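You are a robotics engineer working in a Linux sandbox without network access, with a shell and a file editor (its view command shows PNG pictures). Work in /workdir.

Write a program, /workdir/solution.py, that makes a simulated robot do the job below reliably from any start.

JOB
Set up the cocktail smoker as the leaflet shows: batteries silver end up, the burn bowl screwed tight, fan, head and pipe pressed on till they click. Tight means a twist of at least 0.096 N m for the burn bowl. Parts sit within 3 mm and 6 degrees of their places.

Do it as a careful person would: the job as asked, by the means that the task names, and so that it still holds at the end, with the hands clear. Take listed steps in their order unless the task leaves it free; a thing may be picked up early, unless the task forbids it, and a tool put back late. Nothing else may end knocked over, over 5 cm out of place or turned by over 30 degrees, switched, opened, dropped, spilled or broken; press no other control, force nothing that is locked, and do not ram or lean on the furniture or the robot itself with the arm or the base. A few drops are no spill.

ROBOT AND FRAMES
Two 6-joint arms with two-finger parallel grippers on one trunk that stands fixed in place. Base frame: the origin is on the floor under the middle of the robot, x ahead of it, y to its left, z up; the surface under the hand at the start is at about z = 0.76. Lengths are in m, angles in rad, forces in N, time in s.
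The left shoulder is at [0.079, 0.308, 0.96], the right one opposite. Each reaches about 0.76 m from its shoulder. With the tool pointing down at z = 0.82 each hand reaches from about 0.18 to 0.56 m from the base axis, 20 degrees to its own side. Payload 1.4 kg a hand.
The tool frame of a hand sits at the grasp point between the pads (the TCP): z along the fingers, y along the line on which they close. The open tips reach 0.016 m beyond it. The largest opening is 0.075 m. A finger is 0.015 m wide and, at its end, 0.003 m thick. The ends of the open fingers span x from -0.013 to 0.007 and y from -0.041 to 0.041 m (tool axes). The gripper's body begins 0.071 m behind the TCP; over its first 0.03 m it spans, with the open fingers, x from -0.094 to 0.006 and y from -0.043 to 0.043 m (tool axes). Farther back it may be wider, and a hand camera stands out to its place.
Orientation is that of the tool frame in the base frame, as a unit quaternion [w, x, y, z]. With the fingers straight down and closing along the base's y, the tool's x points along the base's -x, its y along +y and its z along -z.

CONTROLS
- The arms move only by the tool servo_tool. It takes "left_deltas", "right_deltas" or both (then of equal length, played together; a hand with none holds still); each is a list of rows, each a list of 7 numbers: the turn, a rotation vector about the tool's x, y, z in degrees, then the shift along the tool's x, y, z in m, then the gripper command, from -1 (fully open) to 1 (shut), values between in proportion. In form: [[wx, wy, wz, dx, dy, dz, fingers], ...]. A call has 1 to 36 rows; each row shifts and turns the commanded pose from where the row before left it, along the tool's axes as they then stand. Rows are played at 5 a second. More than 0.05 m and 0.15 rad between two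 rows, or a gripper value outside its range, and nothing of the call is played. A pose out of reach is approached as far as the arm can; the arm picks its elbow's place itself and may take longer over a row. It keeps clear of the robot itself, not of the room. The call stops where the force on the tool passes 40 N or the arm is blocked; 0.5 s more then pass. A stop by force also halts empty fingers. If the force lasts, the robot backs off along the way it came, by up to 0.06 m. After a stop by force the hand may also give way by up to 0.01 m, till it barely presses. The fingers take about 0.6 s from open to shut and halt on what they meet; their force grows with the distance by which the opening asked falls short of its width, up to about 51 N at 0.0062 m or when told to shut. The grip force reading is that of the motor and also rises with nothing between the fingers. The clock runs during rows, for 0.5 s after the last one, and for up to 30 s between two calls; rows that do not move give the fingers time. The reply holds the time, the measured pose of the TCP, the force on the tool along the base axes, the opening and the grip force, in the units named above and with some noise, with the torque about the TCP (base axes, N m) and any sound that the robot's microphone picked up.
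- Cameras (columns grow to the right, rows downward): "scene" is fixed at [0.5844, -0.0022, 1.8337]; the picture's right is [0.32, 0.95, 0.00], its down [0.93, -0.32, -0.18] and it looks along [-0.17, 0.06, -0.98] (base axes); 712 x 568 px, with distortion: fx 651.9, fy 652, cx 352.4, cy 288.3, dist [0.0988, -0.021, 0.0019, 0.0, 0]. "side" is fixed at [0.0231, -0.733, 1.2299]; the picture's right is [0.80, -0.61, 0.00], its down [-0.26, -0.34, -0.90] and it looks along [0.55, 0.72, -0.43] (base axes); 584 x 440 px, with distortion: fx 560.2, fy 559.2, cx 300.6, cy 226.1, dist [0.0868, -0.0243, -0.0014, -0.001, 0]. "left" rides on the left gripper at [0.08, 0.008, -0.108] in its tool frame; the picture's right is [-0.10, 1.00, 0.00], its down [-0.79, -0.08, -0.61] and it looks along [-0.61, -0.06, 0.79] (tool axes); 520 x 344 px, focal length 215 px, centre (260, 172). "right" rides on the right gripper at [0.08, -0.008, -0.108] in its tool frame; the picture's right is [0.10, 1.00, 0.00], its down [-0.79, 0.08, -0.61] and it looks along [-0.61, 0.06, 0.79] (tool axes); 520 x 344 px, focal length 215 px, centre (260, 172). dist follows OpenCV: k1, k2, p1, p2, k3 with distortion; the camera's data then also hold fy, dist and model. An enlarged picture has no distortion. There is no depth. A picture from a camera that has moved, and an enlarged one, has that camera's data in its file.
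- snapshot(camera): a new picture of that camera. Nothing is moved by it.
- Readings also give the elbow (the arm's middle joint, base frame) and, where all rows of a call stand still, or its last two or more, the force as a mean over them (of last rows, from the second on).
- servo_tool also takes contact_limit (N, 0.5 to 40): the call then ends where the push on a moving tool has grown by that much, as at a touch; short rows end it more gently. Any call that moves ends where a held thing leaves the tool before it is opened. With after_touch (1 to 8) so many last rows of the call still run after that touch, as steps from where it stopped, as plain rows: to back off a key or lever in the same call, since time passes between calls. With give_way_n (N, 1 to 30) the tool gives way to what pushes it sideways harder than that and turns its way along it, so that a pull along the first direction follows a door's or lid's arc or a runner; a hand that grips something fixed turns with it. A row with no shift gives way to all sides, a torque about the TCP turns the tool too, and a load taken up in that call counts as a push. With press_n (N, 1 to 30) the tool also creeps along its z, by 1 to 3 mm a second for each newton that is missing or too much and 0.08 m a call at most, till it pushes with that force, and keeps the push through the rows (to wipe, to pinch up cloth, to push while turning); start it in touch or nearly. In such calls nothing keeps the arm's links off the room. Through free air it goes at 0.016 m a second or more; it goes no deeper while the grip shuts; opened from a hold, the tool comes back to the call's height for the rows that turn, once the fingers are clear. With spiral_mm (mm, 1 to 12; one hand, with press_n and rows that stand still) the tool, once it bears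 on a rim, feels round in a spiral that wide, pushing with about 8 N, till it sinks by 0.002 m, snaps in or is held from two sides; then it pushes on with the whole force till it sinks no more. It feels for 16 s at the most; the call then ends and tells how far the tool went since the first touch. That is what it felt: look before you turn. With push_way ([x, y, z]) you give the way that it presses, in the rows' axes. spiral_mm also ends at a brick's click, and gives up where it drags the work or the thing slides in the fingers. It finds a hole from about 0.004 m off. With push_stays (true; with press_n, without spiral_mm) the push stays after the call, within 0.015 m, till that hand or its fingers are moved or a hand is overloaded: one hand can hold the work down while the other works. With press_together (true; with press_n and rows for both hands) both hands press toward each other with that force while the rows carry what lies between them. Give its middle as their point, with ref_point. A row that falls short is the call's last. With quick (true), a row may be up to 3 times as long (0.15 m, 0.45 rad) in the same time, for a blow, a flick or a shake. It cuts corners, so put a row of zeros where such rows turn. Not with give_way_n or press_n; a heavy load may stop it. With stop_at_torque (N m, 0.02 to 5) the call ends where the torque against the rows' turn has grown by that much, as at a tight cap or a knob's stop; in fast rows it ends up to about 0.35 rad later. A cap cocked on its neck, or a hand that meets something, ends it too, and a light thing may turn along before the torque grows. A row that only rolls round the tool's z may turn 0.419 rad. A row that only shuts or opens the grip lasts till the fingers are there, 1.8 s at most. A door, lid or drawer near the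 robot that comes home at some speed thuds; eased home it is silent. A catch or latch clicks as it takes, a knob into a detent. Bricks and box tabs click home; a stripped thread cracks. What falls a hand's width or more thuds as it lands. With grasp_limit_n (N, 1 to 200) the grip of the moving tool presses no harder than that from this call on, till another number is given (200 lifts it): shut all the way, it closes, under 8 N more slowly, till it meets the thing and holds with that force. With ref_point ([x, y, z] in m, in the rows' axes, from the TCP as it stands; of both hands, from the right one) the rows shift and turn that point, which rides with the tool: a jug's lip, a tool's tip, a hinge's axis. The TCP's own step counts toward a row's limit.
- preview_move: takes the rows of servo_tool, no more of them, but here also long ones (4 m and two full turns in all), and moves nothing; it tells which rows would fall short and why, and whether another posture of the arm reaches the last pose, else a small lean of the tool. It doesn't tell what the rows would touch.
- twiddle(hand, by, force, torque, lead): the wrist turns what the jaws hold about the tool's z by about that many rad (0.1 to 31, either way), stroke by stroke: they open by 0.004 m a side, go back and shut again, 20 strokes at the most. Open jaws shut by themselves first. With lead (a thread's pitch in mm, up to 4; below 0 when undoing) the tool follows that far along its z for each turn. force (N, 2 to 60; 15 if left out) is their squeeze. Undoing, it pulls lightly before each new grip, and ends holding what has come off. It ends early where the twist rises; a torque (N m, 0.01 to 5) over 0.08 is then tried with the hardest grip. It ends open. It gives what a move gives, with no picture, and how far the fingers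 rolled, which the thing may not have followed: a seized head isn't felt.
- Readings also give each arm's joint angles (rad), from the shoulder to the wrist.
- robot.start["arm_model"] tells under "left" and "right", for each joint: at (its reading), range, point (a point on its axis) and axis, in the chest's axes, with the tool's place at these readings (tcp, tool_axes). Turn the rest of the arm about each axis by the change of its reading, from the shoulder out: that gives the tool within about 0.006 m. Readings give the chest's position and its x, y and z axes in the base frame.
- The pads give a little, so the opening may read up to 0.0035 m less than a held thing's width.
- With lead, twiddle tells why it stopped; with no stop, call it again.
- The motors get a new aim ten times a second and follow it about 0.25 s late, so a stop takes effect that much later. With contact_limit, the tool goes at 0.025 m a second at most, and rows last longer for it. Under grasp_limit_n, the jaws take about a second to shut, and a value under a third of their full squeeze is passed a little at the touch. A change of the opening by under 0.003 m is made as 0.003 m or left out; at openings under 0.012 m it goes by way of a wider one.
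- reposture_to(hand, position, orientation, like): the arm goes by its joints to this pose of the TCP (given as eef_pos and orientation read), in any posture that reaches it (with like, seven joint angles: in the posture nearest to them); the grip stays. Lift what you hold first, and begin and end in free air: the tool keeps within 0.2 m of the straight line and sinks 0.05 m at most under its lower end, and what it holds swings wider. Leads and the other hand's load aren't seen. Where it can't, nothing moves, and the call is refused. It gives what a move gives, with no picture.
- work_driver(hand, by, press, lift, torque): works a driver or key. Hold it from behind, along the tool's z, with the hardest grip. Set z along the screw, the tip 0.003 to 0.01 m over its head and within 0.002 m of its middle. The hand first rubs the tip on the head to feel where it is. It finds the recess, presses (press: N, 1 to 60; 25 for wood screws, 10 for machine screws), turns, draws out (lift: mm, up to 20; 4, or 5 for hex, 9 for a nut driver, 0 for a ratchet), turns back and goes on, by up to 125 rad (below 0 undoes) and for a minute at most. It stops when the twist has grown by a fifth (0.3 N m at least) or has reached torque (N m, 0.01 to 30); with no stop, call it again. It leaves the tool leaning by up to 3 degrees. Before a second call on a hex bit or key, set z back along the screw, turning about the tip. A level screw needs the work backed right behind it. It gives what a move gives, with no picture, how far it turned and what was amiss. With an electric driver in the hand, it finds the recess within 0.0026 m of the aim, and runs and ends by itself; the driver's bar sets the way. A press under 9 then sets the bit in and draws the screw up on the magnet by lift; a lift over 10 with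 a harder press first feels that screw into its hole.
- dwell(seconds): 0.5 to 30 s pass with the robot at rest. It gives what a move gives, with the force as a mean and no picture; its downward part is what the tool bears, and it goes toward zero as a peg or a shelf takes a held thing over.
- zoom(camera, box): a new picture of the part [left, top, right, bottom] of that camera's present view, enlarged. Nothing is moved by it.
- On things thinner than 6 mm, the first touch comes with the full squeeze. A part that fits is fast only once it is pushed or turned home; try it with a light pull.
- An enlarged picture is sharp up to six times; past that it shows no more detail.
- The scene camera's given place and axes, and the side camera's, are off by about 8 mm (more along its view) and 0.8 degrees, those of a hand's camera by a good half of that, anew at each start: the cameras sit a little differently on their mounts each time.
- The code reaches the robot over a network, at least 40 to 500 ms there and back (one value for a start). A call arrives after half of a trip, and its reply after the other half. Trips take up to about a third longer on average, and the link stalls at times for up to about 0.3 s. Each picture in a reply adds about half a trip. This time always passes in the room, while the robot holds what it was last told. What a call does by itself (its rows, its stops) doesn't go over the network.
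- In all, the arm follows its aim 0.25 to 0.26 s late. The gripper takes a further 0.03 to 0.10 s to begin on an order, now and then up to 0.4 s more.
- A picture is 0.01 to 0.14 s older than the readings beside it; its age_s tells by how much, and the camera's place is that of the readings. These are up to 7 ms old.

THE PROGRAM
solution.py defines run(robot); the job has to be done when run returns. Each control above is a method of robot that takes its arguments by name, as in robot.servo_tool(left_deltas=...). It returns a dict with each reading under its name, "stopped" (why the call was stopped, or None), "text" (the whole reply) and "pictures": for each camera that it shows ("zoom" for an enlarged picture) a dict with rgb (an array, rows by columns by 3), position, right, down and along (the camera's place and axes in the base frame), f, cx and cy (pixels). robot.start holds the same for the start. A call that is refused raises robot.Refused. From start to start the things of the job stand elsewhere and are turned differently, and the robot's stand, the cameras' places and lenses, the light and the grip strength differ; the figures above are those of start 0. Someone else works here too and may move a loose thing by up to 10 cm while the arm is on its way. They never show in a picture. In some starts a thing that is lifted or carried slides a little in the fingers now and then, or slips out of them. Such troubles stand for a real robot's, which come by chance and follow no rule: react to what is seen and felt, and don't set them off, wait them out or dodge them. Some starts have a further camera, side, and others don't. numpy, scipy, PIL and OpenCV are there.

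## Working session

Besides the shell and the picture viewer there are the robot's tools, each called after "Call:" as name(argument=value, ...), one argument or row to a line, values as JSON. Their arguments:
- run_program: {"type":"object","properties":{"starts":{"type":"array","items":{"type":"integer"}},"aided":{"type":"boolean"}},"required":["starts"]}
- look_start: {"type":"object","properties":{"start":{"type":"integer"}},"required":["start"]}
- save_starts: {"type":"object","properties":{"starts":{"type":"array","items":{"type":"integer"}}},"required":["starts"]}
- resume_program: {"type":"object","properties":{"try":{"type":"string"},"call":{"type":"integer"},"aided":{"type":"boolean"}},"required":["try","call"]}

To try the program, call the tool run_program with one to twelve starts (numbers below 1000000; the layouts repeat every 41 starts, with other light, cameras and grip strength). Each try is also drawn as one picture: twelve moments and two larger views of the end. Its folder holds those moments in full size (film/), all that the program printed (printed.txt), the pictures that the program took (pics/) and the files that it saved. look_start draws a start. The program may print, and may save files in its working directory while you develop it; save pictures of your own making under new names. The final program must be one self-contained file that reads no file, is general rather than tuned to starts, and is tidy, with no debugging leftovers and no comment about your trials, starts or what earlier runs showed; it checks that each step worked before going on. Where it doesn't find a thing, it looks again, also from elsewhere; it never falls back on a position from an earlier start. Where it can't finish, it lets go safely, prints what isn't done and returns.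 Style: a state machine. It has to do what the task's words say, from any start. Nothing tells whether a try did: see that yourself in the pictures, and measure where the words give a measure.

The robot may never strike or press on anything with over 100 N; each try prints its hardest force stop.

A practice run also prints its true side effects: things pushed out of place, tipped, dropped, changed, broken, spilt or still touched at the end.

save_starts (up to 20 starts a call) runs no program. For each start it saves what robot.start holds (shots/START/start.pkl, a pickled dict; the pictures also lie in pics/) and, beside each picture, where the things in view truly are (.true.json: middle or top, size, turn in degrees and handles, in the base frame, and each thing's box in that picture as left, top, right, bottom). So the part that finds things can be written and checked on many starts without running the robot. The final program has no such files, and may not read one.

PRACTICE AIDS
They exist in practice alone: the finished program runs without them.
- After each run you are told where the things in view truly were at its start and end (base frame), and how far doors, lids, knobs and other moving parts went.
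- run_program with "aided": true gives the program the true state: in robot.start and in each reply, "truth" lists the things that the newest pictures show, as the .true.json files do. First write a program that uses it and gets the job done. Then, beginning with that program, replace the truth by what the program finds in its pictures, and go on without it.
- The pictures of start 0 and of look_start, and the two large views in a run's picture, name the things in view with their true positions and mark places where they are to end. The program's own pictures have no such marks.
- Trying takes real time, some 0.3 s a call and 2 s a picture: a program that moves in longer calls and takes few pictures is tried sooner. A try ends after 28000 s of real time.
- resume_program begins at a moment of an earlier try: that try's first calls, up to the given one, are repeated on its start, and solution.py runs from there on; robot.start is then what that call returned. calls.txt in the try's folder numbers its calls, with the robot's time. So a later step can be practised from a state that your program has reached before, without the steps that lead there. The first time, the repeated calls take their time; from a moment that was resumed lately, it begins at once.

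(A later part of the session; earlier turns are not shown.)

```bash
cd /workdir && cat src/sight.py src/match.py
```

```text
# ---------------------------------------------------------------- seeing

Search = namedtuple("Search", "span step grain least")
SEARCHES = {"board": Search(360, 6, 5, 0.5), "rack": Search(360, 8, 4, 0.55), "first battery": Search(1, 1, 1.2, 0.55),
            "second battery": Search(1, 1, 1.2, 0.55), "pellet": Search(1, 1, 1.2, 0.6), "stand": Search(360, 8, 4, 0.5),
            "pipe": Search(360, 5, 2, 0.55), "head": Search(360, 12, 3, 0.55), "fan": Search(36, 12, 1.5, 0.6),
            "bowl": Search(1, 1, 1.5, 0.55), "mould": Search(1, 1, 2, 0.6), "ice": Search(1, 1, 1.5, 0.55),
            "dome": Search(1, 1, 3, 0.45), "glass": Search(1, 1, 2, 0.42)}
LOOKOUTS = ((0.33, 0.3, 1.05, 0.4), (0.33, 0.14, 1.02, 0.2), (0.44, 0.36, 1.0, 0.5), (0.27, 0.32, 1.0, 0.1))
BOARD_VIEWS = ((10, 0, 0.16, 0.17), (25, 30, 0.12, 0.15), (20, -40, 0.12, 0.16), (30, 0, 0.08, 0.14),
               (0, 0, 0.22, 0.14), (5, 25, 0.2, 0.2), (35, -20, 0.1, 0.19))


def upright(T):
    return T[2, 2] > 0.7


class Sight:
    """Takes pictures, finds the things in them, and calibrates the arms."""

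    def __init__(self, link, room):
        self.link, self.room = link, room
        self.scene = Eye(link, "scene")
        self.sightings, self.fingers, self.boards = [], {}, {}

    def overview(self, eye, count):
        """A camera's whole view, put together from count by count enlarged parts."""
        boxes = [np.r_[np.maximum(eye.frame * at / count - 4, 0), np.minimum(eye.frame * (at + 1) / count + 4, eye.frame)]
                 for at in corners(range(count), range(count))]
        return View(mosaic([eye.picture(box) for box in boxes]), eye.camera)

    def look(self, eye, points=None, margin=0.0):
        """A view from a camera, enlarged on the points if there are any."""
        box = None
        if points is not None:
            c = apply(inv(eye.camera), points)
            depth = np.maximum(c[:, 2:], 0.03)
            pixels, pad = eye.centre + eye.f * c[:, :2] / depth, eye.f * margin / depth.min()
            low, high = np.clip([pixels.min(0) - pad, pixels.max(0) + pad], 0, eye.frame)
            half = eye.frame / 2 * np.clip(((high - low) / eye.frame).max(), 1 / 6, 1)
            middle = np.clip((low + high) / 2, half, eye.frame - half)
            box = np.r_[middle - half, middle + half]
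        view = View(eye.picture(box), eye.camera)
        view.blockers = list(self.room.bodies().values())
        return view

    def prospect(self, arm, T, *hands):
        """The view, without a picture, that a hand would have at the tool pose T, past these other hands."""
        view = View({"rgb": np.zeros((*arm.frame[::-1], 0)), "f": arm.f, "cx": arm.centre[0], "cy": arm.centre[1]},
                    T @ arm.mount)
        view.blockers = [*self.room.standing().values(), *hands]
        return view

    def overviews(self, first):
        """Views of the table, one after another: from the scene camera, then from the hands, first one first."""
        arms = sorted(self.room.arms.values(), key=lambda arm: arm is not first)
        for arm in arms:
            self.room.park(arm)
        yield self.overview(self.scene, 3)
        for lookout, arm in product(LOOKOUTS, arms):
            if not arm.load:
                arm.opening = OPEN
                self.room.hover(arm, *lookout)
                yield self.overview(arm, 3)

    def spot(self, view, shape, search, shunned):
        """Best fit of a shape that stands on the table or on a plate, clear of the other things and the shunned places."""
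        reach = np.clip((view.eye[2] - TABLE) * (0.09 if search.span > 1 else 0.055), 0.03, 0.1)
        spots = corners(np.arange(0.26 + reach, 0.82, 2 * reach), np.arange(-0.55 + reach, 0.58, 2 * reach), [TABLE])
        spots = spots[view.inside(view.project(spots), -0.1 * view.size.max())]
        poses = [pose(rz(a), p) for a in np.radians(np.arange(0, search.span, search.step)) for p in spots]
        view.blockers = others = list(self.room.bodies().values())

        def grounded(T):
            T = moved(T, (view.eye - T[:3, 3]) * (self.room.ground(T[:3, 3]) - TABLE) / (view.eye[2] - TABLE))
            free = (all(np.linalg.norm(T[:2, 3] - place[:2]) > max(0.7 * shape.box[1, 0], 0.02) for place in shunned)
                    and self.room.clearance(apply(T, shape.points), others) > -0.015
                    and self.room.clearance(apply(T, [shape.middle]), others) > 0)
            return T if free and view.share(shape, T) > 0.4 else None

        found = sweep(view, shape, poses, 1.45 * reach, search.grain * MM, best=8, grounded=grounded)
        fits = [refine([view], shape, T, spread((0.3, 0.3, 6), (6, 6, 2)), 0.006, rounds=4) for T in found]
        return best_fit([fit._replace(support=fit.support - 0.3 * (1 - view.share(shape, fit.pose)) ** 2) for fit in fits])

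    def survey(self, view, layouts, shunned):
        """The places of the things in whichever layout fits a view from above best; nothing if none fits."""
        found, best, view = {}, 0, view.matte() if list(layouts[0]) == ["pipe"] else view
        for layout in layouts:
            name, rest = next(iter(layout.items()))
            search = SEARCHES[name]
            if abs(rest[2, 2]) < 0.7 and search.span < 360:
                search = search._replace(span=360, step=12)
            fit = self.spot(view, Shape.joined([(SHAPES[member], at) for member, at in layout.items()]), search, shunned)
            if fit.support > max(search.least, best):
                T = pose(rz(yaw_of(fit.pose)), [*fit.pose[:2, 3], self.room.ground(fit.pose[:3, 3])])
                found, best = {member: T @ at for member, at in layout.items()}, fit.support
        return found

    def vantage(self, arm, target, tilt, swing, back, up):
        """Tool pose that lies back from and above the target, or None if the arm can't be there."""
        heading = bearing(arm.hand, target) + np.radians(swing) * np.array([0.6, 1])
        T = pose(tool_axes(heading[1], np.radians(tilt)), target + up * UP - back * rz(heading[0])[:, 0])
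        free = arm.slack(ik(arm.hand, T)) > 0.12 and self.room.gauge(arm, OPEN)(T) > 0.035
        return T if free else None

    def post(self, arm, worker, tools, staying):
        """The tool pose from which a hand best sees the board and the load of the working hand at its tool poses.

        Poses near the present one are worth so much more as staying says. None if there is no room anywhere.
        """
        shape, hand = SHAPES[worker.load], hand_shape(round(OPEN))
        target = apply(np.mean(tools, 0) @ worker.hold, shape.middle)
        across = unit(target - (tools[-1] @ worker.mount)[:3, 3])

        def worth(T):
            views = [self.prospect(arm, T, (hand, T), (hand_shape(round(worker.width)), tool)) for tool in tools]
            seen = sum(view.share(shape, tool @ worker.hold) for view, tool in zip(views, tools))
            ray = target - views[0].eye
            return (seen + views[-1].share(SHAPES["board"], self.room.places["board"])
                    + np.linalg.norm(np.cross(across, unit(ray))) - 2 * np.linalg.norm(ray)
                    + staying * (gap(arm.tool, T)[0] < 0.001 + 0.05 * (staying < 0)))

        specs = product((25, 45), -SIDE[arm.hand] * np.array([-15, 0, 15, 30, 45]), (0.19, 0.24, 0.29), (0.07, 0.13))
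        posts = [T for T in (arm.tool, *(self.vantage(arm, target, *spec) for spec in specs)) if T is not None
                 and self.room.clearance(apply(T, hand_skin(round(OPEN))), [(hand, tool) for tool in tools]) > 0.025]
        return max(posts, key=worth, default=None)

    def fit_board(self, arm, reach):
        """Fit of the board, within reach of its known place, as this hand's camera sees it."""
        shape, B = SHAPES["board"], self.room.places["board"]
        views = [self.look(arm)]
        rolls = np.radians(np.arange(-9, 10, 3)) if reach > 0.02 else [0.0]
        axis = unit(B[:3, 3] - views[0].eye)
        found = sweep(views[0], shape, [turned(B, rot(axis * a), B[:3, 3]) for a in rolls], reach, 2 * MM)
        B = best_fit([refine(views, shape, T, spread(4, 10), 0.008, rounds=4) for T in found] or
                     [Fit(B, None, 0, 0, 0)]).pose
        for xs, height in (((45, 120), 85), ((-115, -10), 25)):
            views.append(self.look(arm, apply(B, corners(xs, (-35, 35), (15, height)) * MM), 0.005))
        return refine(views, shape, B, spread(4, 10), 0.004)

    def locate(self, views, name, guesses, reach, slack, lies=False):
        """Fit of a thing that is within reach of one of the guessed poses, the first by preference.

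        It may lean off that pose by about slack degrees. If it lies on something, it is about as high as guessed.
        """
        shape, cov, fits = SHAPES[name], spread((slack, slack, 5), 4), []
        yaws = np.radians({"fan": (-9, 0, 9, 18), "head": (-8, -4, 0, 4, 8), "pipe": (-6, -3, 0, 3, 6)}.get(name, (0,)))
        for T in guesses:
            poses = [T @ pose(rz(a)) for a in yaws]
            if lies:
                poses += [turned(T, rz(a), apply(T, shape.middle)) for a in (-0.12, -0.06, 0.06, 0.12)]
            starts = [T] + [S for view in views for S in sweep(view, shape, poses, reach, 0.8 * MM, 2, copy if lies else None)]
            fits.append(best_fit([refine(views, shape, S, cov, 0.002, rounds=4) for S in starts]))
        return best_fit(fits) if best_fit(fits).support > fits[0].support + 0.04 else fits[0]

    def board_for(self, arm):
        """Where this hand's camera has the board, or None if it sees too little of it."""
        known = self.boards.get(arm)
        if known is None or max(gap(known[0], arm.camera)) > 0.0005:
            fits = (self.fit_board(arm, reach) for reach in (0.012, 0.11))
            sound = (fit.pose for fit in fits if fit.support > 0.5 and np.sqrt(np.diag(fit.cov)[3:]).max() < MM)
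            self.boards[arm] = arm.camera, next(sound, None)
        return self.boards[arm][1]

    def views_of(self, name, T, reach):
        """Close views of a thing near the pose T on the board, each camera put right by what it sees of the board."""
        views = []
        for arm in self.room.arms.values():
            if self.board_for(arm) is not None:
                change = self.room.places["board"] @ inv(self.board_for(arm))
                views.append(self.look(arm, apply(inv(change) @ T, SHAPES[name].points), reach))
                views[-1].camera = change @ arm.camera
        return views

    def fit_fingers(self, arm, views):
        """Finds the camera's mount from views of the fingers, taken at the present opening."""
        shape, prior = finger_shape(arm.width), inv(arm.given_mount)
        for view in views:
            view.camera, view.blockers = np.eye(4), []
        cov = np.linalg.inv(adjoint(prior)) @ spread(0.6, 4) @ np.linalg.inv(adjoint(prior)).T
        starts = [moved(prior, np.array(by) * MM) for by in product((-5, 0, 5), repeat=3)]
        fit = best_fit([refine(views, shape, T, cov, 0.003, prior, 4) for T in starts])
        if fit.support > 0.45:
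            self.fingers[arm.hand] = fit.pose, fit.cov + spread(0.1, 0.2)
        else:
            self.fingers[arm.hand] = prior, cov
        return fit

    def calibrate(self, arm):
        """Views the board from several sides to find the arm's joint offsets. Tells whether enough views fitted."""
        finger_views, count = [], 0
        arm.opening = 44.0
        for spec in BOARD_VIEWS:
            T = self.vantage(arm, apply(self.room.places["board"], [-0.03 * SIDE[arm.hand], 0, 0.03]), *spec)
            if count == 5 or T is None:
                continue
            self.room.travel(arm, T, 0.04)
            fit = self.fit_board(arm, 0.07 if count == 0 else 0.035 if count == 1 else 0.015)
            finger_views.append(self.look(arm, apply(arm.tool, corners((-25, 7), (-32, 32), (-25, 16)) * MM)))
            if fit.support > 0.6:
                count += 1
                self.sightings.append((arm, arm.joints - arm.offsets, inv(fit.pose) @ arm.camera))
                self.solve()
        self.fit_fingers(arm, finger_views)
        self.solve()
        return count >= 3

    def solve(self):
        """Joint offsets, camera mounts and board pose that explain all sightings of the board."""
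        arms = list(self.room.arms.values())
        board = self.room.places["board"]
        priors = [self.fingers.get(arm.hand, (inv(arm.given_mount), spread(0.6, 4))) for arm in arms]
        weights = [np.linalg.cholesky(np.linalg.inv(cov)).T for _, cov in priors]

        def unpack(x):
            mounts = [inv(tool @ twist(m)) for (tool, _), m in zip(priors, x[15:].reshape(2, 6))]
            return board @ pose(rz(x[0]), [x[1], x[2], 0]), x[3:15].reshape(2, 6), mounts

        def misses(x):
            B, offsets, mounts = unpack(x)
            out = [x[:3] / [0.015, 0.015, 0.015], x[3:15] / 0.08, weights[0] @ x[15:21], weights[1] @ x[21:]]
            for arm, q, camera in self.sightings:
                k = arms.index(arm)
                miss = untwist(inv(fk(arm.hand, q + offsets[k]) @ mounts[k]) @ B @ camera)
                out += [np.degrees(miss[:3]) / 0.2, miss[3:] / (0.7 * MM)]
            return np.concatenate(out)

        B, offsets, mounts = unpack(least_squares(misses, np.zeros(27), loss="soft_l1", f_scale=2, x_scale=0.01).x)
        for arm, offset, mount in zip(arms, offsets, mounts):
            arm.offsets, arm.mount = offset, mount
        change = B @ inv(board)
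        self.scene.mount = change @ self.scene.mount
        self.room.places.update({name: change @ T for name, T in self.room.places.items()})


# ---------------------------------------------------------------- fitting edge models to pictures

Trace = namedtuple("Trace", "pixels normals slopes tints scale")
Fit = namedtuple("Fit", "pose cov support count misfit")


def camera_pose(picture):
    u, _, vt = np.linalg.svd(np.c_[picture["right"], picture["down"], picture["along"]])
    return pose(u @ vt, picture["position"])


class View:
    """A picture without distortion, the pose of its camera, and the shapes known to block it."""

    def __init__(self, picture, camera):
        self.rgb = picture["rgb"].astype(np.float32)
        self.f, self.centre = picture["f"], np.array([picture["cx"], picture["cy"]]) - 0.5
        self.size = np.array(self.rgb.shape[1::-1])
        self.camera, self.blockers, self.maps = camera, [], {}

    @property
    def eye(self):
        return self.camera[:3, 3]

    def matte(self):
        """The same view with all brightness evened out, in which a glossy thing shows by its colour."""
        view, level = copy(self), np.log(self.rgb + 25)
        view.rgb, view.maps = 110 * np.exp(2 * (level - level.mean(2, keepdims=True))) - 25, {}
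        return view

    def project(self, points):
        c = apply(inv(self.camera), points)
        return self.centre + self.f * c[..., :2] / np.maximum(c[..., 2:], 1e-3)

    def ray(self, pixel):
        return unit(self.camera[:3, :3] @ [*(pixel - self.centre) / self.f, 1])

    def inside(self, pixels, border=2):
        return ((pixels >= border) & (pixels <= self.size - 1 - border)).all(-1)

    def colours(self, pixels):
        flat = np.asarray(pixels, np.float32).reshape(len(pixels), -1, 2)
        got = cv2.remap(self.rgb, flat, None, cv2.INTER_LINEAR, borderMode=cv2.BORDER_REPLICATE)
        return got.reshape(*np.shape(pixels)[:-1], 3)

    def trace(self, shape, T, border=2, blocked=True):
        """Pixels and picture normals of the shape's visible edges, and how a twist of T shifts them."""
        points, normals, shows, tints = shape.outline(apply(inv(T), self.eye))
        C = inv(self.camera) @ T
        c = apply(C, points)
        pixels = self.centre + self.f * c[:, :2] / np.maximum(c[:, 2:], 1e-3)
        shows &= (c[:, 2] > 0.02) & self.inside(pixels, border)
        for blocker, B in self.blockers if blocked else ():
            if blocker is not shape:
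                shows[shows] = ~blocker.hides(apply(inv(B), self.eye), apply(inv(B) @ T, points[shows]), 0.3 * MM)
        points, normals, scale = points[shows], normals[shows], self.f / c[shows, 2]
        across = (normals @ C[:3, :3].T)[:, :2]
        slopes = np.c_[np.cross(points, normals), normals] * (scale / np.linalg.norm(across, axis=1))[:, None]
        return Trace(pixels[shows], unit(across), slopes, tints[shows], scale)

    def share(self, shape, T):
        """How much of the shape's outline is in the picture and not blocked."""
        return len(self.trace(shape, T).pixels) / (1 + len(self.trace(shape, T, -1000, blocked=False).pixels))

    def edges_near(self, trace, reach):
        """For each traced point, the offsets along its normal of the four best colour steps, and their weights."""
        steps = np.arange(-reach - 3, reach + 4)
        along = np.c_[-trace.normals[:, 1], trace.normals[:, 0]]
        line = trace.pixels[:, None] + steps[:, None] * trace.normals[:, None]
        colour = np.mean([self.colours(line + k * along[:, None]) for k in (-2, -1, 0, 1, 2)], 0)
        slope = ndimage.gaussian_filter1d(colour, 1.0, 1, order=1)
        contrast = slope / (ndimage.gaussian_filter1d(colour, 2.0, 1) + 25)
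        size, weight = np.linalg.norm(slope, axis=2), np.linalg.norm(contrast, axis=2)
        weight = weight ** 2 / (weight ** 2 + 0.04 ** 2) * (0.5 + 0.5 * weight / (weight + 0.15))
        weight *= np.where(dots(contrast, trace.tints[:, None]) > 0, 0.15, 1.0)
        a, b, c = size[:, 2:-4], size[:, 3:-3], size[:, 4:-2]
        weight = np.where((b > a) & (b >= c) & self.inside(line[:, 3:-3]), weight[:, 3:-3], 0)
        offset = steps[3:-3] + np.clip(0.5 * (a - c) / np.minimum(a - 2 * b + c, -1e-6), -0.5, 0.5)
        best = np.argsort(-weight, 1)[:, :4]
        return np.take_along_axis(offset, best, 1), np.take_along_axis(weight, best, 1)

    def responses(self, tint, shrink):
        """How well each place of the shrunk picture suits an edge of this tint, for each of 16 directions."""
        if (tint, shrink) not in self.maps:
            small = cv2.resize(self.rgb, None, fx=1 / shrink, fy=1 / shrink, interpolation=cv2.INTER_AREA)
            small = np.log(cv2.GaussianBlur(small, (0, 0), 0.7) + 25)
            gx, gy = (cv2.Sobel(small, cv2.CV_32F, *d) / 8 for d in ((1, 0), (0, 1)))
            if any(tint):
                gx, gy = (-(g @ np.float32(unit(tint)))[..., None] for g in (gx, gy))
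            total = (gx ** 2 + gy ** 2).sum(2)
            strength, maps = np.sqrt(total) / (np.sqrt(total) + 0.04), []
            for a in np.arange(16) * np.pi / 8:
                g = np.float32(np.cos(a)) * gx + np.float32(np.sin(a)) * gy
                power = ((np.maximum(g, 0) if any(tint) else g) ** 2).sum(2)
                fit = cv2.dilate((power / (total + 1e-9)) ** 3 * strength, np.ones((3, 3), np.uint8))
                maps.append(np.uint8(255 * cv2.GaussianBlur(fit, (0, 0), 1.0)))
            self.maps[tint, shrink] = np.array(maps)
        return self.maps[tint, shrink]


def sweep(view, shape, poses, reach, grain, best=4, grounded=None):
    """The best few distinct poses among those given, each slid by up to reach across the picture in steps of grain.

    They swing round the camera; or, given a function that sets a pose on its ground or refuses it, they slide level.
    """
    found, level = [], grounded is not None
    if not poses:
        return found
    scale = view.f / max(np.median([apply(inv(view.camera), T[:3, 3])[2] for T in poses]), 0.05)
    shrink = max(int(round(grain * scale)), 1)
    n = int(reach * scale / shrink) + 1
    for T in poses:
        trace = view.trace(shape, T, -n * shrink, blocked=len(poses) < 30)
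        if len(trace.pixels) < 12:
            continue
        cells = np.round((trace.pixels + 0.5) / shrink - 0.5).astype(int)
        bins = np.round(np.arctan2(trace.normals[:, 1], trace.normals[:, 0]) * 8 / np.pi).astype(int) % 16
        score = np.zeros((2 * n + 1, 2 * n + 1), np.int32)
        for (u, v), b, tint in zip(cells.tolist(), bins, trace.tints.tolist()):
            top, left = max(n - v, 0), max(n - u, 0)
            part = view.responses(tuple(tint), shrink)[b, v - n + top:max(v + n + 1, 0), u - n + left:max(u + n + 1, 0)]
            score[top:top + part.shape[0], left:left + part.shape[1]] += part
        middle = apply(T, shape.middle)
        pixel = view.project(middle) if level else trace.pixels.mean(0)
        for _ in range(2):
            v, u = np.unravel_index(score.argmax(), score.shape)
            ray = view.ray(pixel + shrink * np.array([u - n, v - n]))
            if not level:
                found.append((score[v, u] / len(bins), turned(T, rot(np.cross(view.ray(pixel), ray)), view.eye)))
            elif ray[2] < -0.05:
                found.append((score[v, u] / len(bins), moved(T, view.eye + ray * (middle - view.eye)[2] / ray[2] - middle)))
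            score[max(v - 4, 0):v + 5, max(u - 4, 0):u + 5] = 0
    tried, kept = [], []
    for _, T in sorted(found, key=lambda x: -x[0]):
        if len(kept) < best and all(gap(T, K)[0] > 3 * grain or gap(T, K)[1] > 0.2 for K in tried):
            S = grounded(T) if level else T
            if S is not None:
                tried.append(T)
                kept.append(S)
    return kept


def refine(views, shape, T, cov, reach, prior=None, rounds=3):
    """Pulls the pose T onto the edges in the views, within reach, under a prior pose of covariance cov."""
    prior, stiffness = T if prior is None else prior, np.linalg.inv(cov)
    for k in range(rounds):
        found = []
        for view in views:
            trace = view.trace(shape, T)
            if len(trace.pixels):
                span = max(reach * np.median(trace.scale) / 2 ** k, 3.0)
                offset, weight = view.edges_near(trace, int(min(span * 1.3, 45)) + 1)
                found.append((trace.slopes, offset, weight, np.full((len(offset), 1), span / 2)))
        if sum(len(f[0]) for f in found) < 12:
            return Fit(T, cov, 0.0, 0, 0.0)
        slopes, offsets, weights, widths = map(np.concatenate, zip(*found))
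        drift, x = untwist(inv(prior) @ T), np.zeros(6)
        for step in range(12):
            width = np.maximum(widths * 0.85 ** step, 0.8)
            likely = weights * np.exp(-0.5 * ((offsets - (slopes @ x)[:, None]) / width) ** 2)
            share = likely / (likely.sum(1, keepdims=True) + 0.08) / (2 * width) ** 2
            info = slopes.T @ (slopes * share.sum(1, keepdims=True))
            x = np.linalg.solve(info + stiffness, slopes.T @ (share * offsets).sum(1) - stiffness @ drift)
        T = T @ twist(x)
    support = (np.minimum(weights * 2, 1) * np.exp(-0.5 * ((offsets - (slopes @ x)[:, None]) / 1.2) ** 2)).max(1)
    drift = untwist(inv(prior) @ T)
    return Fit(T, np.linalg.inv(info + stiffness), support.mean(), len(support), np.sqrt(drift @ stiffness @ drift))


def best_fit(fits):
    return max(fits, key=lambda fit: fit.support, default=Fit(np.eye(4), np.eye(6), 0.0, 0, 0.0))


def mosaic(tiles):
    """One picture from enlarged parts of the same camera's view."""
    f = np.mean([tile["f"] for tile in tiles])
    spans = np.array([[(np.array(corner) - [t["cx"], t["cy"]]) * f / t["f"] for corner in ((0, 0), t["rgb"].shape[1::-1])]
                      for t in tiles])
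    centre = -spans[:, 0].min(0)
    size = tuple(int(v) for v in spans[:, 1].max(0) + centre)
    rgb = np.zeros((size[1], size[0], 3), np.uint8)
    for tile, span in zip(tiles, spans):
        k = f / tile["f"]
        warp = np.c_[k * np.eye(2), span[0] + centre + (k - 1) / 2]
        cv2.warpAffine(tile["rgb"], warp, size, rgb, cv2.INTER_LINEAR, cv2.BORDER_TRANSPARENT)
    return {"rgb": rgb, "f": f, "cx": centre[0], "cy": centre[1]}
```

```bash
cd /workdir && cat src/shape.py src/things.py
```

```text
# ---------------------------------------------------------------- edge models, built in millimetres

PLAIN, WARM, BLUE, GREY = (0, 0, 0), (1, 0, -1), (-1, 0, 1), (-1, -0.3, 0.3)
GOLD, LIGHT, SHADE = (0.4, 0.6, -1), (1, 0.5, -0.5), (-1, -0.8, -0.6)


def circle(r, count):
    """Points and outward normals round a circle."""
    a = (np.arange(count) + 0.5) / count * 2 * np.pi
    out = np.c_[np.cos(a), np.sin(a), 0 * a]
    return r * out, out


def oblong(a, b, corner, count):
    """Points and outward normals round a rectangle of half sides a, b; count per side and per corner."""
    points, normals = [], []
    for k, (u, v, n) in enumerate([(a, b, count[1]), (b, a, count[0])] * 2):
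        along = ((np.arange(n) + 0.5) / n * 2 - 1) * (v - corner)
        arc = circle(1, 4 * count[2])[1][:count[2]]
        at = np.vstack([np.c_[np.full(n, u), along, np.zeros(n)], [u - corner, v - corner, 0] + corner * arc])
        points.append(at @ rz(k * np.pi / 2).T)
        normals.append(np.vstack([np.tile([1.0, 0, 0], (n, 1)), arc]) @ rz(k * np.pi / 2).T)
    return np.vstack(points), np.vstack(normals)


def corners(*values):
    return np.array(list(product(*values)), float)


def hull(points):
    """Face planes, in metres, of the convex solid round points in millimetres."""
    return np.unique(np.round(ConvexHull(np.asarray(points) * MM).equations, 6), axis=0)


class Shape:
    """The edges that a camera can see of a thing, and the convex solids that make up its bulk.

    An edge's tint is the mix of log red, green and blue that is higher on its inner side than on its outer.
    """

    def __init__(self):
        self.edges, self.opaque, self.bulk = [], [], []

    def crease(self, points, outer, inner, mode, tint=PLAIN, fillet=0.0):
        """Edge between two faces. It counts where "any" face shows, "both" do, or one alone ("outline")."""
        outer, inner = (np.broadcast_to(unit(face), points.shape) for face in (outer, inner))
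        tangent, middle = unit(np.cross(outer, inner)), outer + inner
        core = points - fillet * middle / (1 + dots(outer, inner))[:, None]

        def seen(eye):
            ray = unit(eye - points)
            a, b = dots(outer, ray), dots(inner, ray)
            normal, outline = unit(np.cross(tangent, ray)), a * b < 0
            normal *= np.sign(dots(normal, np.where(outline[:, None], middle, outer - inner)))[:, None]
            shows = {"any": np.maximum(a, b) > 0.03, "both": np.minimum(a, b) > 0.05, "outline": outline}[mode]
            return core + fillet * np.where(outline[:, None], normal, unit(middle)), normal, shows

        self.edges.append((seen, tint))

    def rim(self, loop, at, slopes, mode, tint=PLAIN, fillet=0.0):
        """Level edge along a loop; slopes are its faces' normals, in degrees above the outward level."""
        points, out = loop
        self.crease(points + at, *(np.cos(s) * out + np.sin(s) * UP for s in np.radians(slopes)), mode, tint, fillet)

    def uprights(self, x, a, b, heights, tint, fillet=0.0):
        for sx, sy in product((1, -1), repeat=2):
            self.crease(corners([x + sx * a], [sy * b], heights), [sx, 0, 0], [0, sy, 0], "outline", tint, fillet)

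    def wire(self, points, tangent, outward, tint=PLAIN):
        """Edge that is always part of the outline."""
        def seen(eye):
            normal = unit(np.cross(tangent, eye - points))
            return points, normal * np.sign(normal @ outward)[:, None], np.ones(len(points), bool)

        self.edges.append((seen, tint))

    def lathe(self, x, r, z, tint=PLAIN, slope=0.0):
        """Outline of a turned surface about the upright at x, with radii r at heights z."""
        r, z, slope = (np.tile(v, 2) for v in np.broadcast_arrays(r, z, slope))
        side = np.repeat([1, -1], len(z) // 2)

        def seen(eye):
            c = (r - np.tan(slope) * (eye[2] - z)) / max(np.hypot(eye[0] - x, eye[1]), 1e-9)
            a = np.arctan2(eye[1], eye[0] - x) + side * np.arccos(np.clip(c, -1, 1))
            normal = np.c_[np.cos(a) * np.cos(slope), np.sin(a) * np.cos(slope), np.sin(slope)]
            return np.c_[x + r * np.cos(a), r * np.sin(a), z], normal, np.abs(c) < 0.97

        self.edges.append((seen, tint))

    def tube(self, line, r, count, tint):
        """Round tube along a polyline in the plane of x and z."""
        for a, b in zip(line, line[1:]):
            ring = circle(r, 8)[0] @ [[0, 1, 0], np.cross(unit(b - a), [0, 1, 0]), UP]
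            self.solid(np.vstack([a + ring, b + ring]))
        length = np.r_[0, np.cumsum(np.linalg.norm(np.diff(line, axis=0), axis=1))]
        centre = np.array([np.interp(np.linspace(1, length[-1] - 1, count), length, v) for v in line.T]).T
        centre, tangent = np.tile(centre, (2, 1)), np.tile(unit(np.gradient(centre, axis=0)), (2, 1))
        side = np.repeat([1, -1], count)[:, None]

        def seen(eye):
            ray = eye - centre
            across = ray - tangent * dots(ray, tangent)[:, None]
            c = np.minimum(r / np.linalg.norm(across, axis=1), 1)[:, None]
            normal = unit(across) * c + unit(np.cross(tangent, across)) * side * np.sqrt(1 - c * c)
            return centre + r * normal, normal, np.abs(dots(unit(ray), tangent)) < 0.93

        self.edges.append((seen, tint))

    def ball(self, centre, r, count):
        def seen(eye):
            w = unit(eye - centre)
            u = unit(np.cross(w, [0.3, 0.5, 0.1]))
            c = r / np.linalg.norm(eye - centre)
            normal = circle(1, count)[0] @ [u, np.cross(w, u), w] * np.sqrt(1 - c * c) + c * w
            return centre + r * normal, normal, np.ones(count, bool)

        self.edges.append((seen, PLAIN))
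        self.solid(centre + r * np.vstack([circle(np.cos(a), 12)[0] + np.sin(a) * UP for a in np.linspace(-1.4, 1.4, 7)]))

    def solid(self, points, clear=False):
        """Convex bulk round the points; it hides what lies behind it unless it is clear."""
        self.bulk.append(np.asarray(points, float))
        if not clear:
            self.opaque.append(hull(points))

    def prism(self, points, at, z0, z1, clear=False):
        self.solid(np.vstack([points + [*at, z0], points + [*at, z1]]), clear)

    def plate(self, a, b, corner, height, fillet, count):
        """Wooden plate with round corners."""
        loop = oblong(a, b, corner, count)
        self.rim(loop, (0, 0, height), (0, 90), "outline", WARM, fillet)
        self.rim(loop, (0, 0, 0), (0, -90), "outline", WARM, fillet)
        self.prism(oblong(a - 1, b - 1, corner, (2, 2, 2))[0], (0, 0), 2, height - 1.5)

    def boss(self, x, r, z0, z1, tint, count=28):
        """Upright cylinder that stands on a face."""
        self.lathe(x, r, np.linspace(z0 + 1, z1 - 1, 10), tint)
        self.rim(circle(r, count), (x, 0, z1), (0, 90), "outline", tint)
        self.rim(circle(r, count), (x, 0, z1), (0, 90), "both")
        self.rim(circle(r, count), (x, 0, z0), (0, 90), "both", tint)
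        self.prism(circle(r, 16)[0], (x, 0), z0, z1)

    @staticmethod
    def joined(members):
        """One shape made of several, each given with its pose."""
        whole = Shape()
        for shape, T in members:
            at = pose(T[:3, :3], T[:3, 3] / MM)

            def carry(seen, at=at):
                def carried(eye):
                    points, normals, shows = seen(apply(inv(at), eye))
                    return apply(at, points), normals @ at[:3, :3].T, shows
                return carried

            whole.edges += [(carry(seen), tint) for seen, tint in shape.edges]
            whole.opaque += [planes @ inv(T) for planes in shape.opaque]
            whole.bulk += [apply(at, points) for points in shape.bulk]
        return whole

    @cached_property
    def points(self):
        """Corners of the bulk in metres."""
        return np.vstack(self.bulk) * MM

    @cached_property
    def box(self):
        return np.array([self.points.min(0), self.points.max(0)])

    @cached_property
    def middle(self):
        return self.box.mean(0)

    @cached_property
    def hulls(self):
        return [hull(points) for points in self.bulk]

    def distance(self, points, most):
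        """How near the points come to the bulk, up to most."""
        points = points[np.maximum(self.box[0] - points, points - self.box[1]).max(1) < most]
        if len(points):
            most = min(most, *((points @ planes[:, :3].T + planes[:, 3]).max(1).min() for planes in self.hulls))
        return most

    def hides(self, eye, points, margin):
        """Which of the points lie behind a solid, other than one that houses the eye."""
        hidden = np.zeros(len(points), bool)
        for planes in self.opaque:
            start = planes[:, :3] @ eye + planes[:, 3] - margin
            if start.max() < 0.015:
                continue
            rate = (points - eye) @ planes[:, :3].T
            t = -start / np.where(np.abs(rate) < 1e-12, 1e-12, rate)
            hidden |= np.where(rate < 0, t, 0).max(1) < np.where(rate >= 0, t, 1).min(1).clip(None, 1)
        return hidden

    def outline(self, eye):
        """Edge points in metres, their normals across the line of sight, whether each shows, and their tints."""
        parts = [seen(eye / MM) for seen, _ in self.edges]
        points, normals, shows = (np.concatenate(x) for x in zip(*parts))
        shows[shows] = ~self.hides(eye, points[shows] * MM, -0.4 * MM)
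        tints = np.repeat([tint for _, tint in self.edges], [len(part[0]) for part in parts], axis=0)
        return points * MM, normals, shows, tints


# ---------------------------------------------------------------- the things; origins lie in the middle of the foot

UNIT_X, UNIT_TOP, RING_X, DECK, MOTOR_X, MOTOR_TOP = 82, 73.7, -62, 18.6, 94, 80.5
CELL_X, CELL_Y, SOCKET_X, STUD_X, LID = 62.6, 10.2, -24.5, 18, 29.3
RACK_TOP, LEG_X, BAR_Z, SHORT_LEG = 14, 61, 78, 34


def board_shape():
    s = Shape()
    s.plate(135, 72, 18, DECK, 3, (30, 16, 4))
    s.rim(oblong(38.1, 27.2, 2.5, (18, 13, 0)), (UNIT_X, 0, DECK), (0, 90), "both", GREY)
    s.uprights(UNIT_X, 38.1, 27.2, np.linspace(DECK + 3, UNIT_TOP - 3, 16), GREY, 2)
    s.prism(corners((-37.6, 37.6), (-26.8, 26.8), [0]), (UNIT_X, 0), 0, UNIT_TOP - 0.4)
    for r, out, count in ((51.1, 0, 60), (25.5, 180, 40)):
        s.rim(circle(r, count), (RING_X, 0, DECK), (out, 90), "both", GREY)
        s.rim(circle(r, count), (RING_X, 0, 25.1), (out, 90), "outline", GREY, 3.5)
    return s


def works_shape():
    """What shows of the motor unit's top until the head is on."""
    s = Shape()
    s.rim(oblong(38.1, 27.2, 2.5, (18, 13, 0)), (UNIT_X, 0, UNIT_TOP), (0, 90), "outline", GREY, 2)
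    s.rim(oblong(31.8, 20.2, 1, (18, 13, 0)), (UNIT_X, 0, 79.5), (20, 90), "outline", GREY)
    for xs, ys in (((-33, 33), (19.5, 22)), ((-33, 33), (-22, -19.5)), ((30.5, 33), (-22, 22)), ((-33, -30.5), (-22, 22))):
        s.prism(corners(xs, ys, [0]), (UNIT_X, 0), 70, 78.8)
    s.rim(circle(9.1, 28), (MOTOR_X, 0, MOTOR_TOP), (0, 90), "any")
    s.lathe(MOTOR_X, 2.47, np.linspace(82, 89, 5))
    s.prism(circle(2.5, 8)[0], (MOTOR_X, 0), 70, 90.5)
    for y in (CELL_Y, -CELL_Y):
        s.rim(circle(9.6, 20), (CELL_X, y, 76.4), (0, 90), "any", (1, 1, 1))
    return s


def rack_shape():
    s = Shape()
    s.plate(80, 26, 8, RACK_TOP, 2.5, (24, 8, 2))
    for x in (-52, 0):
        s.rim(circle(10.5, 16), (x, 0, 28), (0, 90), "any")
        s.prism(circle(10, 12)[0], (x, 0), RACK_TOP, 28)
    return s


def stand_shape():
    """The pipe's holder, in the pipe's axes."""
    s = Shape()
    s.plate(86, 28, 8, RACK_TOP, 2.5, (24, 8, 2))
    for x, top in ((LEG_X, 28), (-LEG_X, 28 + SHORT_LEG)):
        s.lathe(x, 8.6, np.arange(RACK_TOP + 2, top, 4))
        s.prism(circle(8.6, 12)[0], (x, 0), RACK_TOP, top)
    return s


def battery_shape():
    s = Shape()
    s.lathe(0, 7.1, np.linspace(2, 32, 18), BLUE)
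    s.lathe(0, 7.1, np.linspace(34.5, 47, 8))
    s.rim(circle(7.1, 24), (0, 0, 33.4), (-5, 5), "both", WARM)
    s.rim(circle(7.1, 24), (0, 0, 48.2), (0, 90), "any", fillet=0.1)
    s.rim(circle(7.1, 24), (0, 0, 0), (0, -90), "outline", BLUE, 0.3)
    s.rim(circle(2.4, 10), (0, 0, 50.1), (0, 90), "outline", fillet=0.3)
    s.prism(circle(7.1, 16)[0], (0, 0), 0, 48.2)
    return s


def pellet_shape():
    s = Shape()
    s.lathe(0, 7.55, np.linspace(2, 28, 16))
    s.rim(circle(7.55, 28), (0, 0, 29.7), (0, 90), "outline", fillet=1.3)
    s.rim(circle(7.55, 28), (0, 0, 0), (0, -90), "outline", fillet=1.3)
    s.prism(circle(7.2, 16)[0], (0, 0), 0.5, 29.5)
    return s


def fan_shape():
    s = Shape()
    s.rim(circle(16, 44), (0, 0, 0), (0, -90), "outline", WARM, 0.3)
    s.rim(circle(16, 44), (0, 0, 2), (0, 90), "outline", WARM, 0.3)
    s.rim(circle(5, 22), (0, 0, 13.8), (0, 90), "outline", LIGHT, 0.5)
    s.prism(circle(16, 20)[0], (0, 0), 0, 2)
    s.prism(circle(4.7, 10)[0], (0, 0), 0, 13.5)
    turns = np.array([rz(k * np.pi / 5) for k in range(10)])

    def all_round(points):
        return np.vstack([np.broadcast_to(points, (4, 3)) @ R.T for R in turns])

    for side in (1, -1):
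        top, end = corners(np.linspace(7.5, 15, 4), [0.69 * side], [12.8]), corners([16.1], [0.69 * side], (3.5, 6, 9, 11.5))
        s.crease(all_round(top), all_round([0, side, 0]), UP, "any", LIGHT)
        s.crease(all_round(end), all_round([1, 0, 0]), all_round([0, side, 0]), "outline")
    for R in turns:
        s.prism(corners((0, 16.1), (-0.69, 0.69), [0]) @ R.T, (0, 0), 0, 12.8)
    return s


def head_shape():
    s = Shape()
    s.rim(oblong(38, 27, 1, (20, 14, 0)), (0, 0, 0), (0, -90), "outline", GREY)
    s.uprights(0, 38, 27, np.linspace(2, 23, 8), GREY)
    s.rim(oblong(36.9, 26.1, 3, (20, 14, 0)), (0, 0, LID), (0, 90), "outline", GREY, 3.3)
    s.solid(np.vstack([corners((-38, 38), (-27, 27), (0, 24)), corners((-34, 34), (-23, 23), [LID - 0.3])]))
    s.boss(SOCKET_X, 9, LID, 44.8, WARM)
    s.lathe(STUD_X, 4.8, np.linspace(LID + 1, 35.5, 4), GOLD)
    s.rim(circle(4.05, 16), (STUD_X, 0, 38.1), (30, 90), "outline", GOLD)
    s.rim(circle(4.8, 16), (STUD_X, 0, LID), (0, 90), "both", GOLD)
    s.prism(circle(4.2, 12)[0], (STUD_X, 0), LID, 38.1)
    return s


def bowl_shape():
    s = Shape()
    s.lathe(0, 13.45, np.linspace(13, 25, 12), GOLD)
    s.lathe(0, np.linspace(10.1, 11.2, 6), np.linspace(1, 10.5, 6), GOLD)
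    s.rim(circle(13.45, 36), (0, 0, 26.1), (0, 90), "outline", GOLD)
    s.rim(circle(13.45, 18), (0, 0, 26.1), (0, 90), "both")
    s.rim(circle(13.45, 36), (0, 0, 11.8), (0, -90), "outline")
    s.rim(circle(10.05, 28), (0, 0, 0), (0, -90), "outline", GOLD)
    s.rim(circle(11.1, 32), (0, 0, 26.1), (135, 90), "any")
    s.prism(circle(13.45, 18)[0], (0, 0), 11.8, 26.1)
    s.prism(circle(10, 14)[0], (0, 0), 0, 11.8)
    return s


def pipe_shape():
    s = Shape()
    a = np.linspace(0, np.pi / 2, 7)
    bend = np.c_[LEG_X - 20 + 20 * np.cos(a), 0 * a, BAR_Z - 20 + 20 * np.sin(a)]
    s.tube(np.vstack([[LEG_X, 0, 0], bend, bend[::-1] * [-1, 1, 1], [-LEG_X, 0, SHORT_LEG]]), 4.95, 80, WARM)
    for x, z in ((LEG_X, 0), (-LEG_X, SHORT_LEG)):
        s.rim(circle(4.95, 12), (x, 0, z), (0, -90), "outline", WARM, 0.5)
    return s


def glass_shape():
    s = Shape()
    s.rim(circle(29.1, 48), (0, 0, 64), (0, 90), "any", SHADE)
    s.rim(circle(27, 48), (0, 0, 64), (180, 90), "any", SHADE)
    s.lathe(0, np.linspace(25.6, 28.9, 16), np.linspace(3, 61, 16), slope=-0.058)
    s.rim(circle(25.4, 30), (0, 0, 0), (-4, -90), "outline")
    s.solid(np.vstack([circle(25.4, 16)[0], circle(29.1, 16)[0] + 64 * UP]), clear=True)
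    return s


def ice_shape():
    s = Shape()
    s.ball(20 * UP, 20, 48)
    return s


def mould_shape():
    s = Shape()
    s.rim(circle(22, 40), (0, 0, 9.8), (0, 90), "outline", BLUE)
    s.rim(circle(22, 40), (0, 0, 9.8), (0, 90), "both")
    s.rim(circle(22, 40), (0, 0, 0), (0, -90), "outline", BLUE)
    s.lathe(0, 22, np.linspace(1, 9, 4), BLUE)
    s.prism(circle(22, 20)[0], (0, 0), 0, 9.8)
    return s


def dome_shape():
    s = Shape()
    a = np.linspace(0.08, 1.25, 12)
    r, z = 54.8 * np.cos(a), 65.5 + 47 * np.sin(a)
    s.lathe(0, 54.8, np.linspace(3, 65, 14))
    s.lathe(0, r, z, slope=np.arctan2(54.8 * np.sin(a), 47 * np.cos(a)))
    s.rim(circle(54.8, 40), (0, 0, 0), (0, -90), "outline")
    s.boss(0, 12, 110, 130, WARM)
    s.rim(circle(7.2, 20), (0, 0, 130), (135, 90), "any")
    s.solid(np.vstack([circle(55, 16)[0]] + [circle(u, 16)[0] + v * UP for u, v in zip(r[::3], z[::3])]), clear=True)
    return s


def leaflet_shape():
    """Only its bulk, in the board's axes: it stands behind the board like a tent."""
    s = Shape()
    s.solid(np.vstack([corners((-222, 224), (92, 250), [0]), corners((-222, 224), (155, 190), [295])]))
    return s


def fixtures_shape():
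    """Bulk of the robot's base plate and of what stands to the right of the table, in the base frame."""
    s = Shape()
    for block in (((-200, 190), (-480, 480), (0, 855)), ((-500, 350), (-900, -470), (0, 930)),
                  ((350, 1200), (-900, -540), (0, 930)), ((580, 1200), (-900, -480), (0, 1060))):
        s.solid(corners(*block), clear=True)
    return s


def finger_shape(width):
    """The outlines of both fingers as the hand's own camera sees them, in tool axes."""
    s = Shape()
    outer = np.array([[6, 1.61, 14.8], [6.45, 6.22, -12.75], [6.9, 8.6, -19.6], [7.45, 17.9, -42.6]])
    inner = np.array([[-8.1, 0, 14.8], [-17.5, 0, 4.7], [-29, 0, -12.6], [-59.2, 2.8, -42.6]])
    for side in (1, -1):
        for line, out in ((outer, side), (inner, -side)):
            line = (line + [0, width / 2, 0]) * [1, side, 1]
            for a, b in zip(line, line[1:]):
                s.wire(np.linspace(a, b, 10)[1:-1], b - a, [0, out, 0])
        s.wire(corners([4.5], side * (width / 2 + np.array([0.4, 0.8, 1.2])), [15.8]), [0, 1, 0], [0.5, 0, 1])
    return s


def hand_blocks(width):
    """Corners of the blocks that make up a gripper opened to width: fingers, body, motor, camera and its stalk."""
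    sections = [corners((back, 6.5), (0, thick), [z]) for z, back, thick in
                ((16, -6, 2), (5, -17, 3.5), (-13, -29, 6.3), (-43, -59, 18), (-66, -90, 30))]
    blocks = [(np.stack([a, b], 1).reshape(8, 3) + [0, width / 2, 0]) * [1, side, 1]
              for side in (1, -1) for a, b in zip(sections, sections[1:])]
    return blocks + [corners((-94, 8), (-48, 48), (-66, -104)), corners((-90, -8), (-38, 38), (-104, -205)),
                     corners((76, 106), (-24, 24), (-102, -136)), corners((-10, 80), (-12, 12), (-112, -132))]


@lru_cache(None)
def hand_shape(width):
    s = Shape()
    for block in hand_blocks(width):
        s.solid(block)
    return s


def lying(radius, length):
    return shift(-length / 2, 0, radius) @ pose(ry(np.pi / 2))


def capsized(height):
    return shift(0, 0, height) @ pose(ry(np.pi))


UPRIGHT = np.eye(4)
SHAPES = {"board": Shape.joined([(board_shape(), UPRIGHT), (works_shape(), UPRIGHT)]), "rack": rack_shape(),
          "stand": stand_shape(), "first battery": battery_shape(), "second battery": battery_shape(),
          "pellet": pellet_shape(), "fan": fan_shape(), "head": head_shape(), "bowl": bowl_shape(), "pipe": pipe_shape(),
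          "glass": glass_shape(), "ice": ice_shape(), "mould": mould_shape(), "dome": dome_shape(),
          "leaflet": leaflet_shape(), "fixtures": fixtures_shape()}
HOLDERS = {"rack": {"first battery": shift(-52, 0, RACK_TOP), "second battery": shift(0, 0, RACK_TOP),
                    "pellet": shift(52, 0, RACK_TOP)},
           "stand": {"pipe": shift(0, 0, RACK_TOP)}, "mould": {"ice": shift(0, 0, 3)}}
TUMBLED = {"first battery": [lying(7.1, 50)], "second battery": [lying(7.1, 50)], "pellet": [lying(7.55, 30)],
           "fan": [capsized(13.8), lying(16, 13)], "bowl": [capsized(26.1), lying(13.45, 26)],
           "pipe": [shift(0, 40 * way, 4.95) @ pose(rx(way * np.pi / 2)) for way in (1, -1)]}
```

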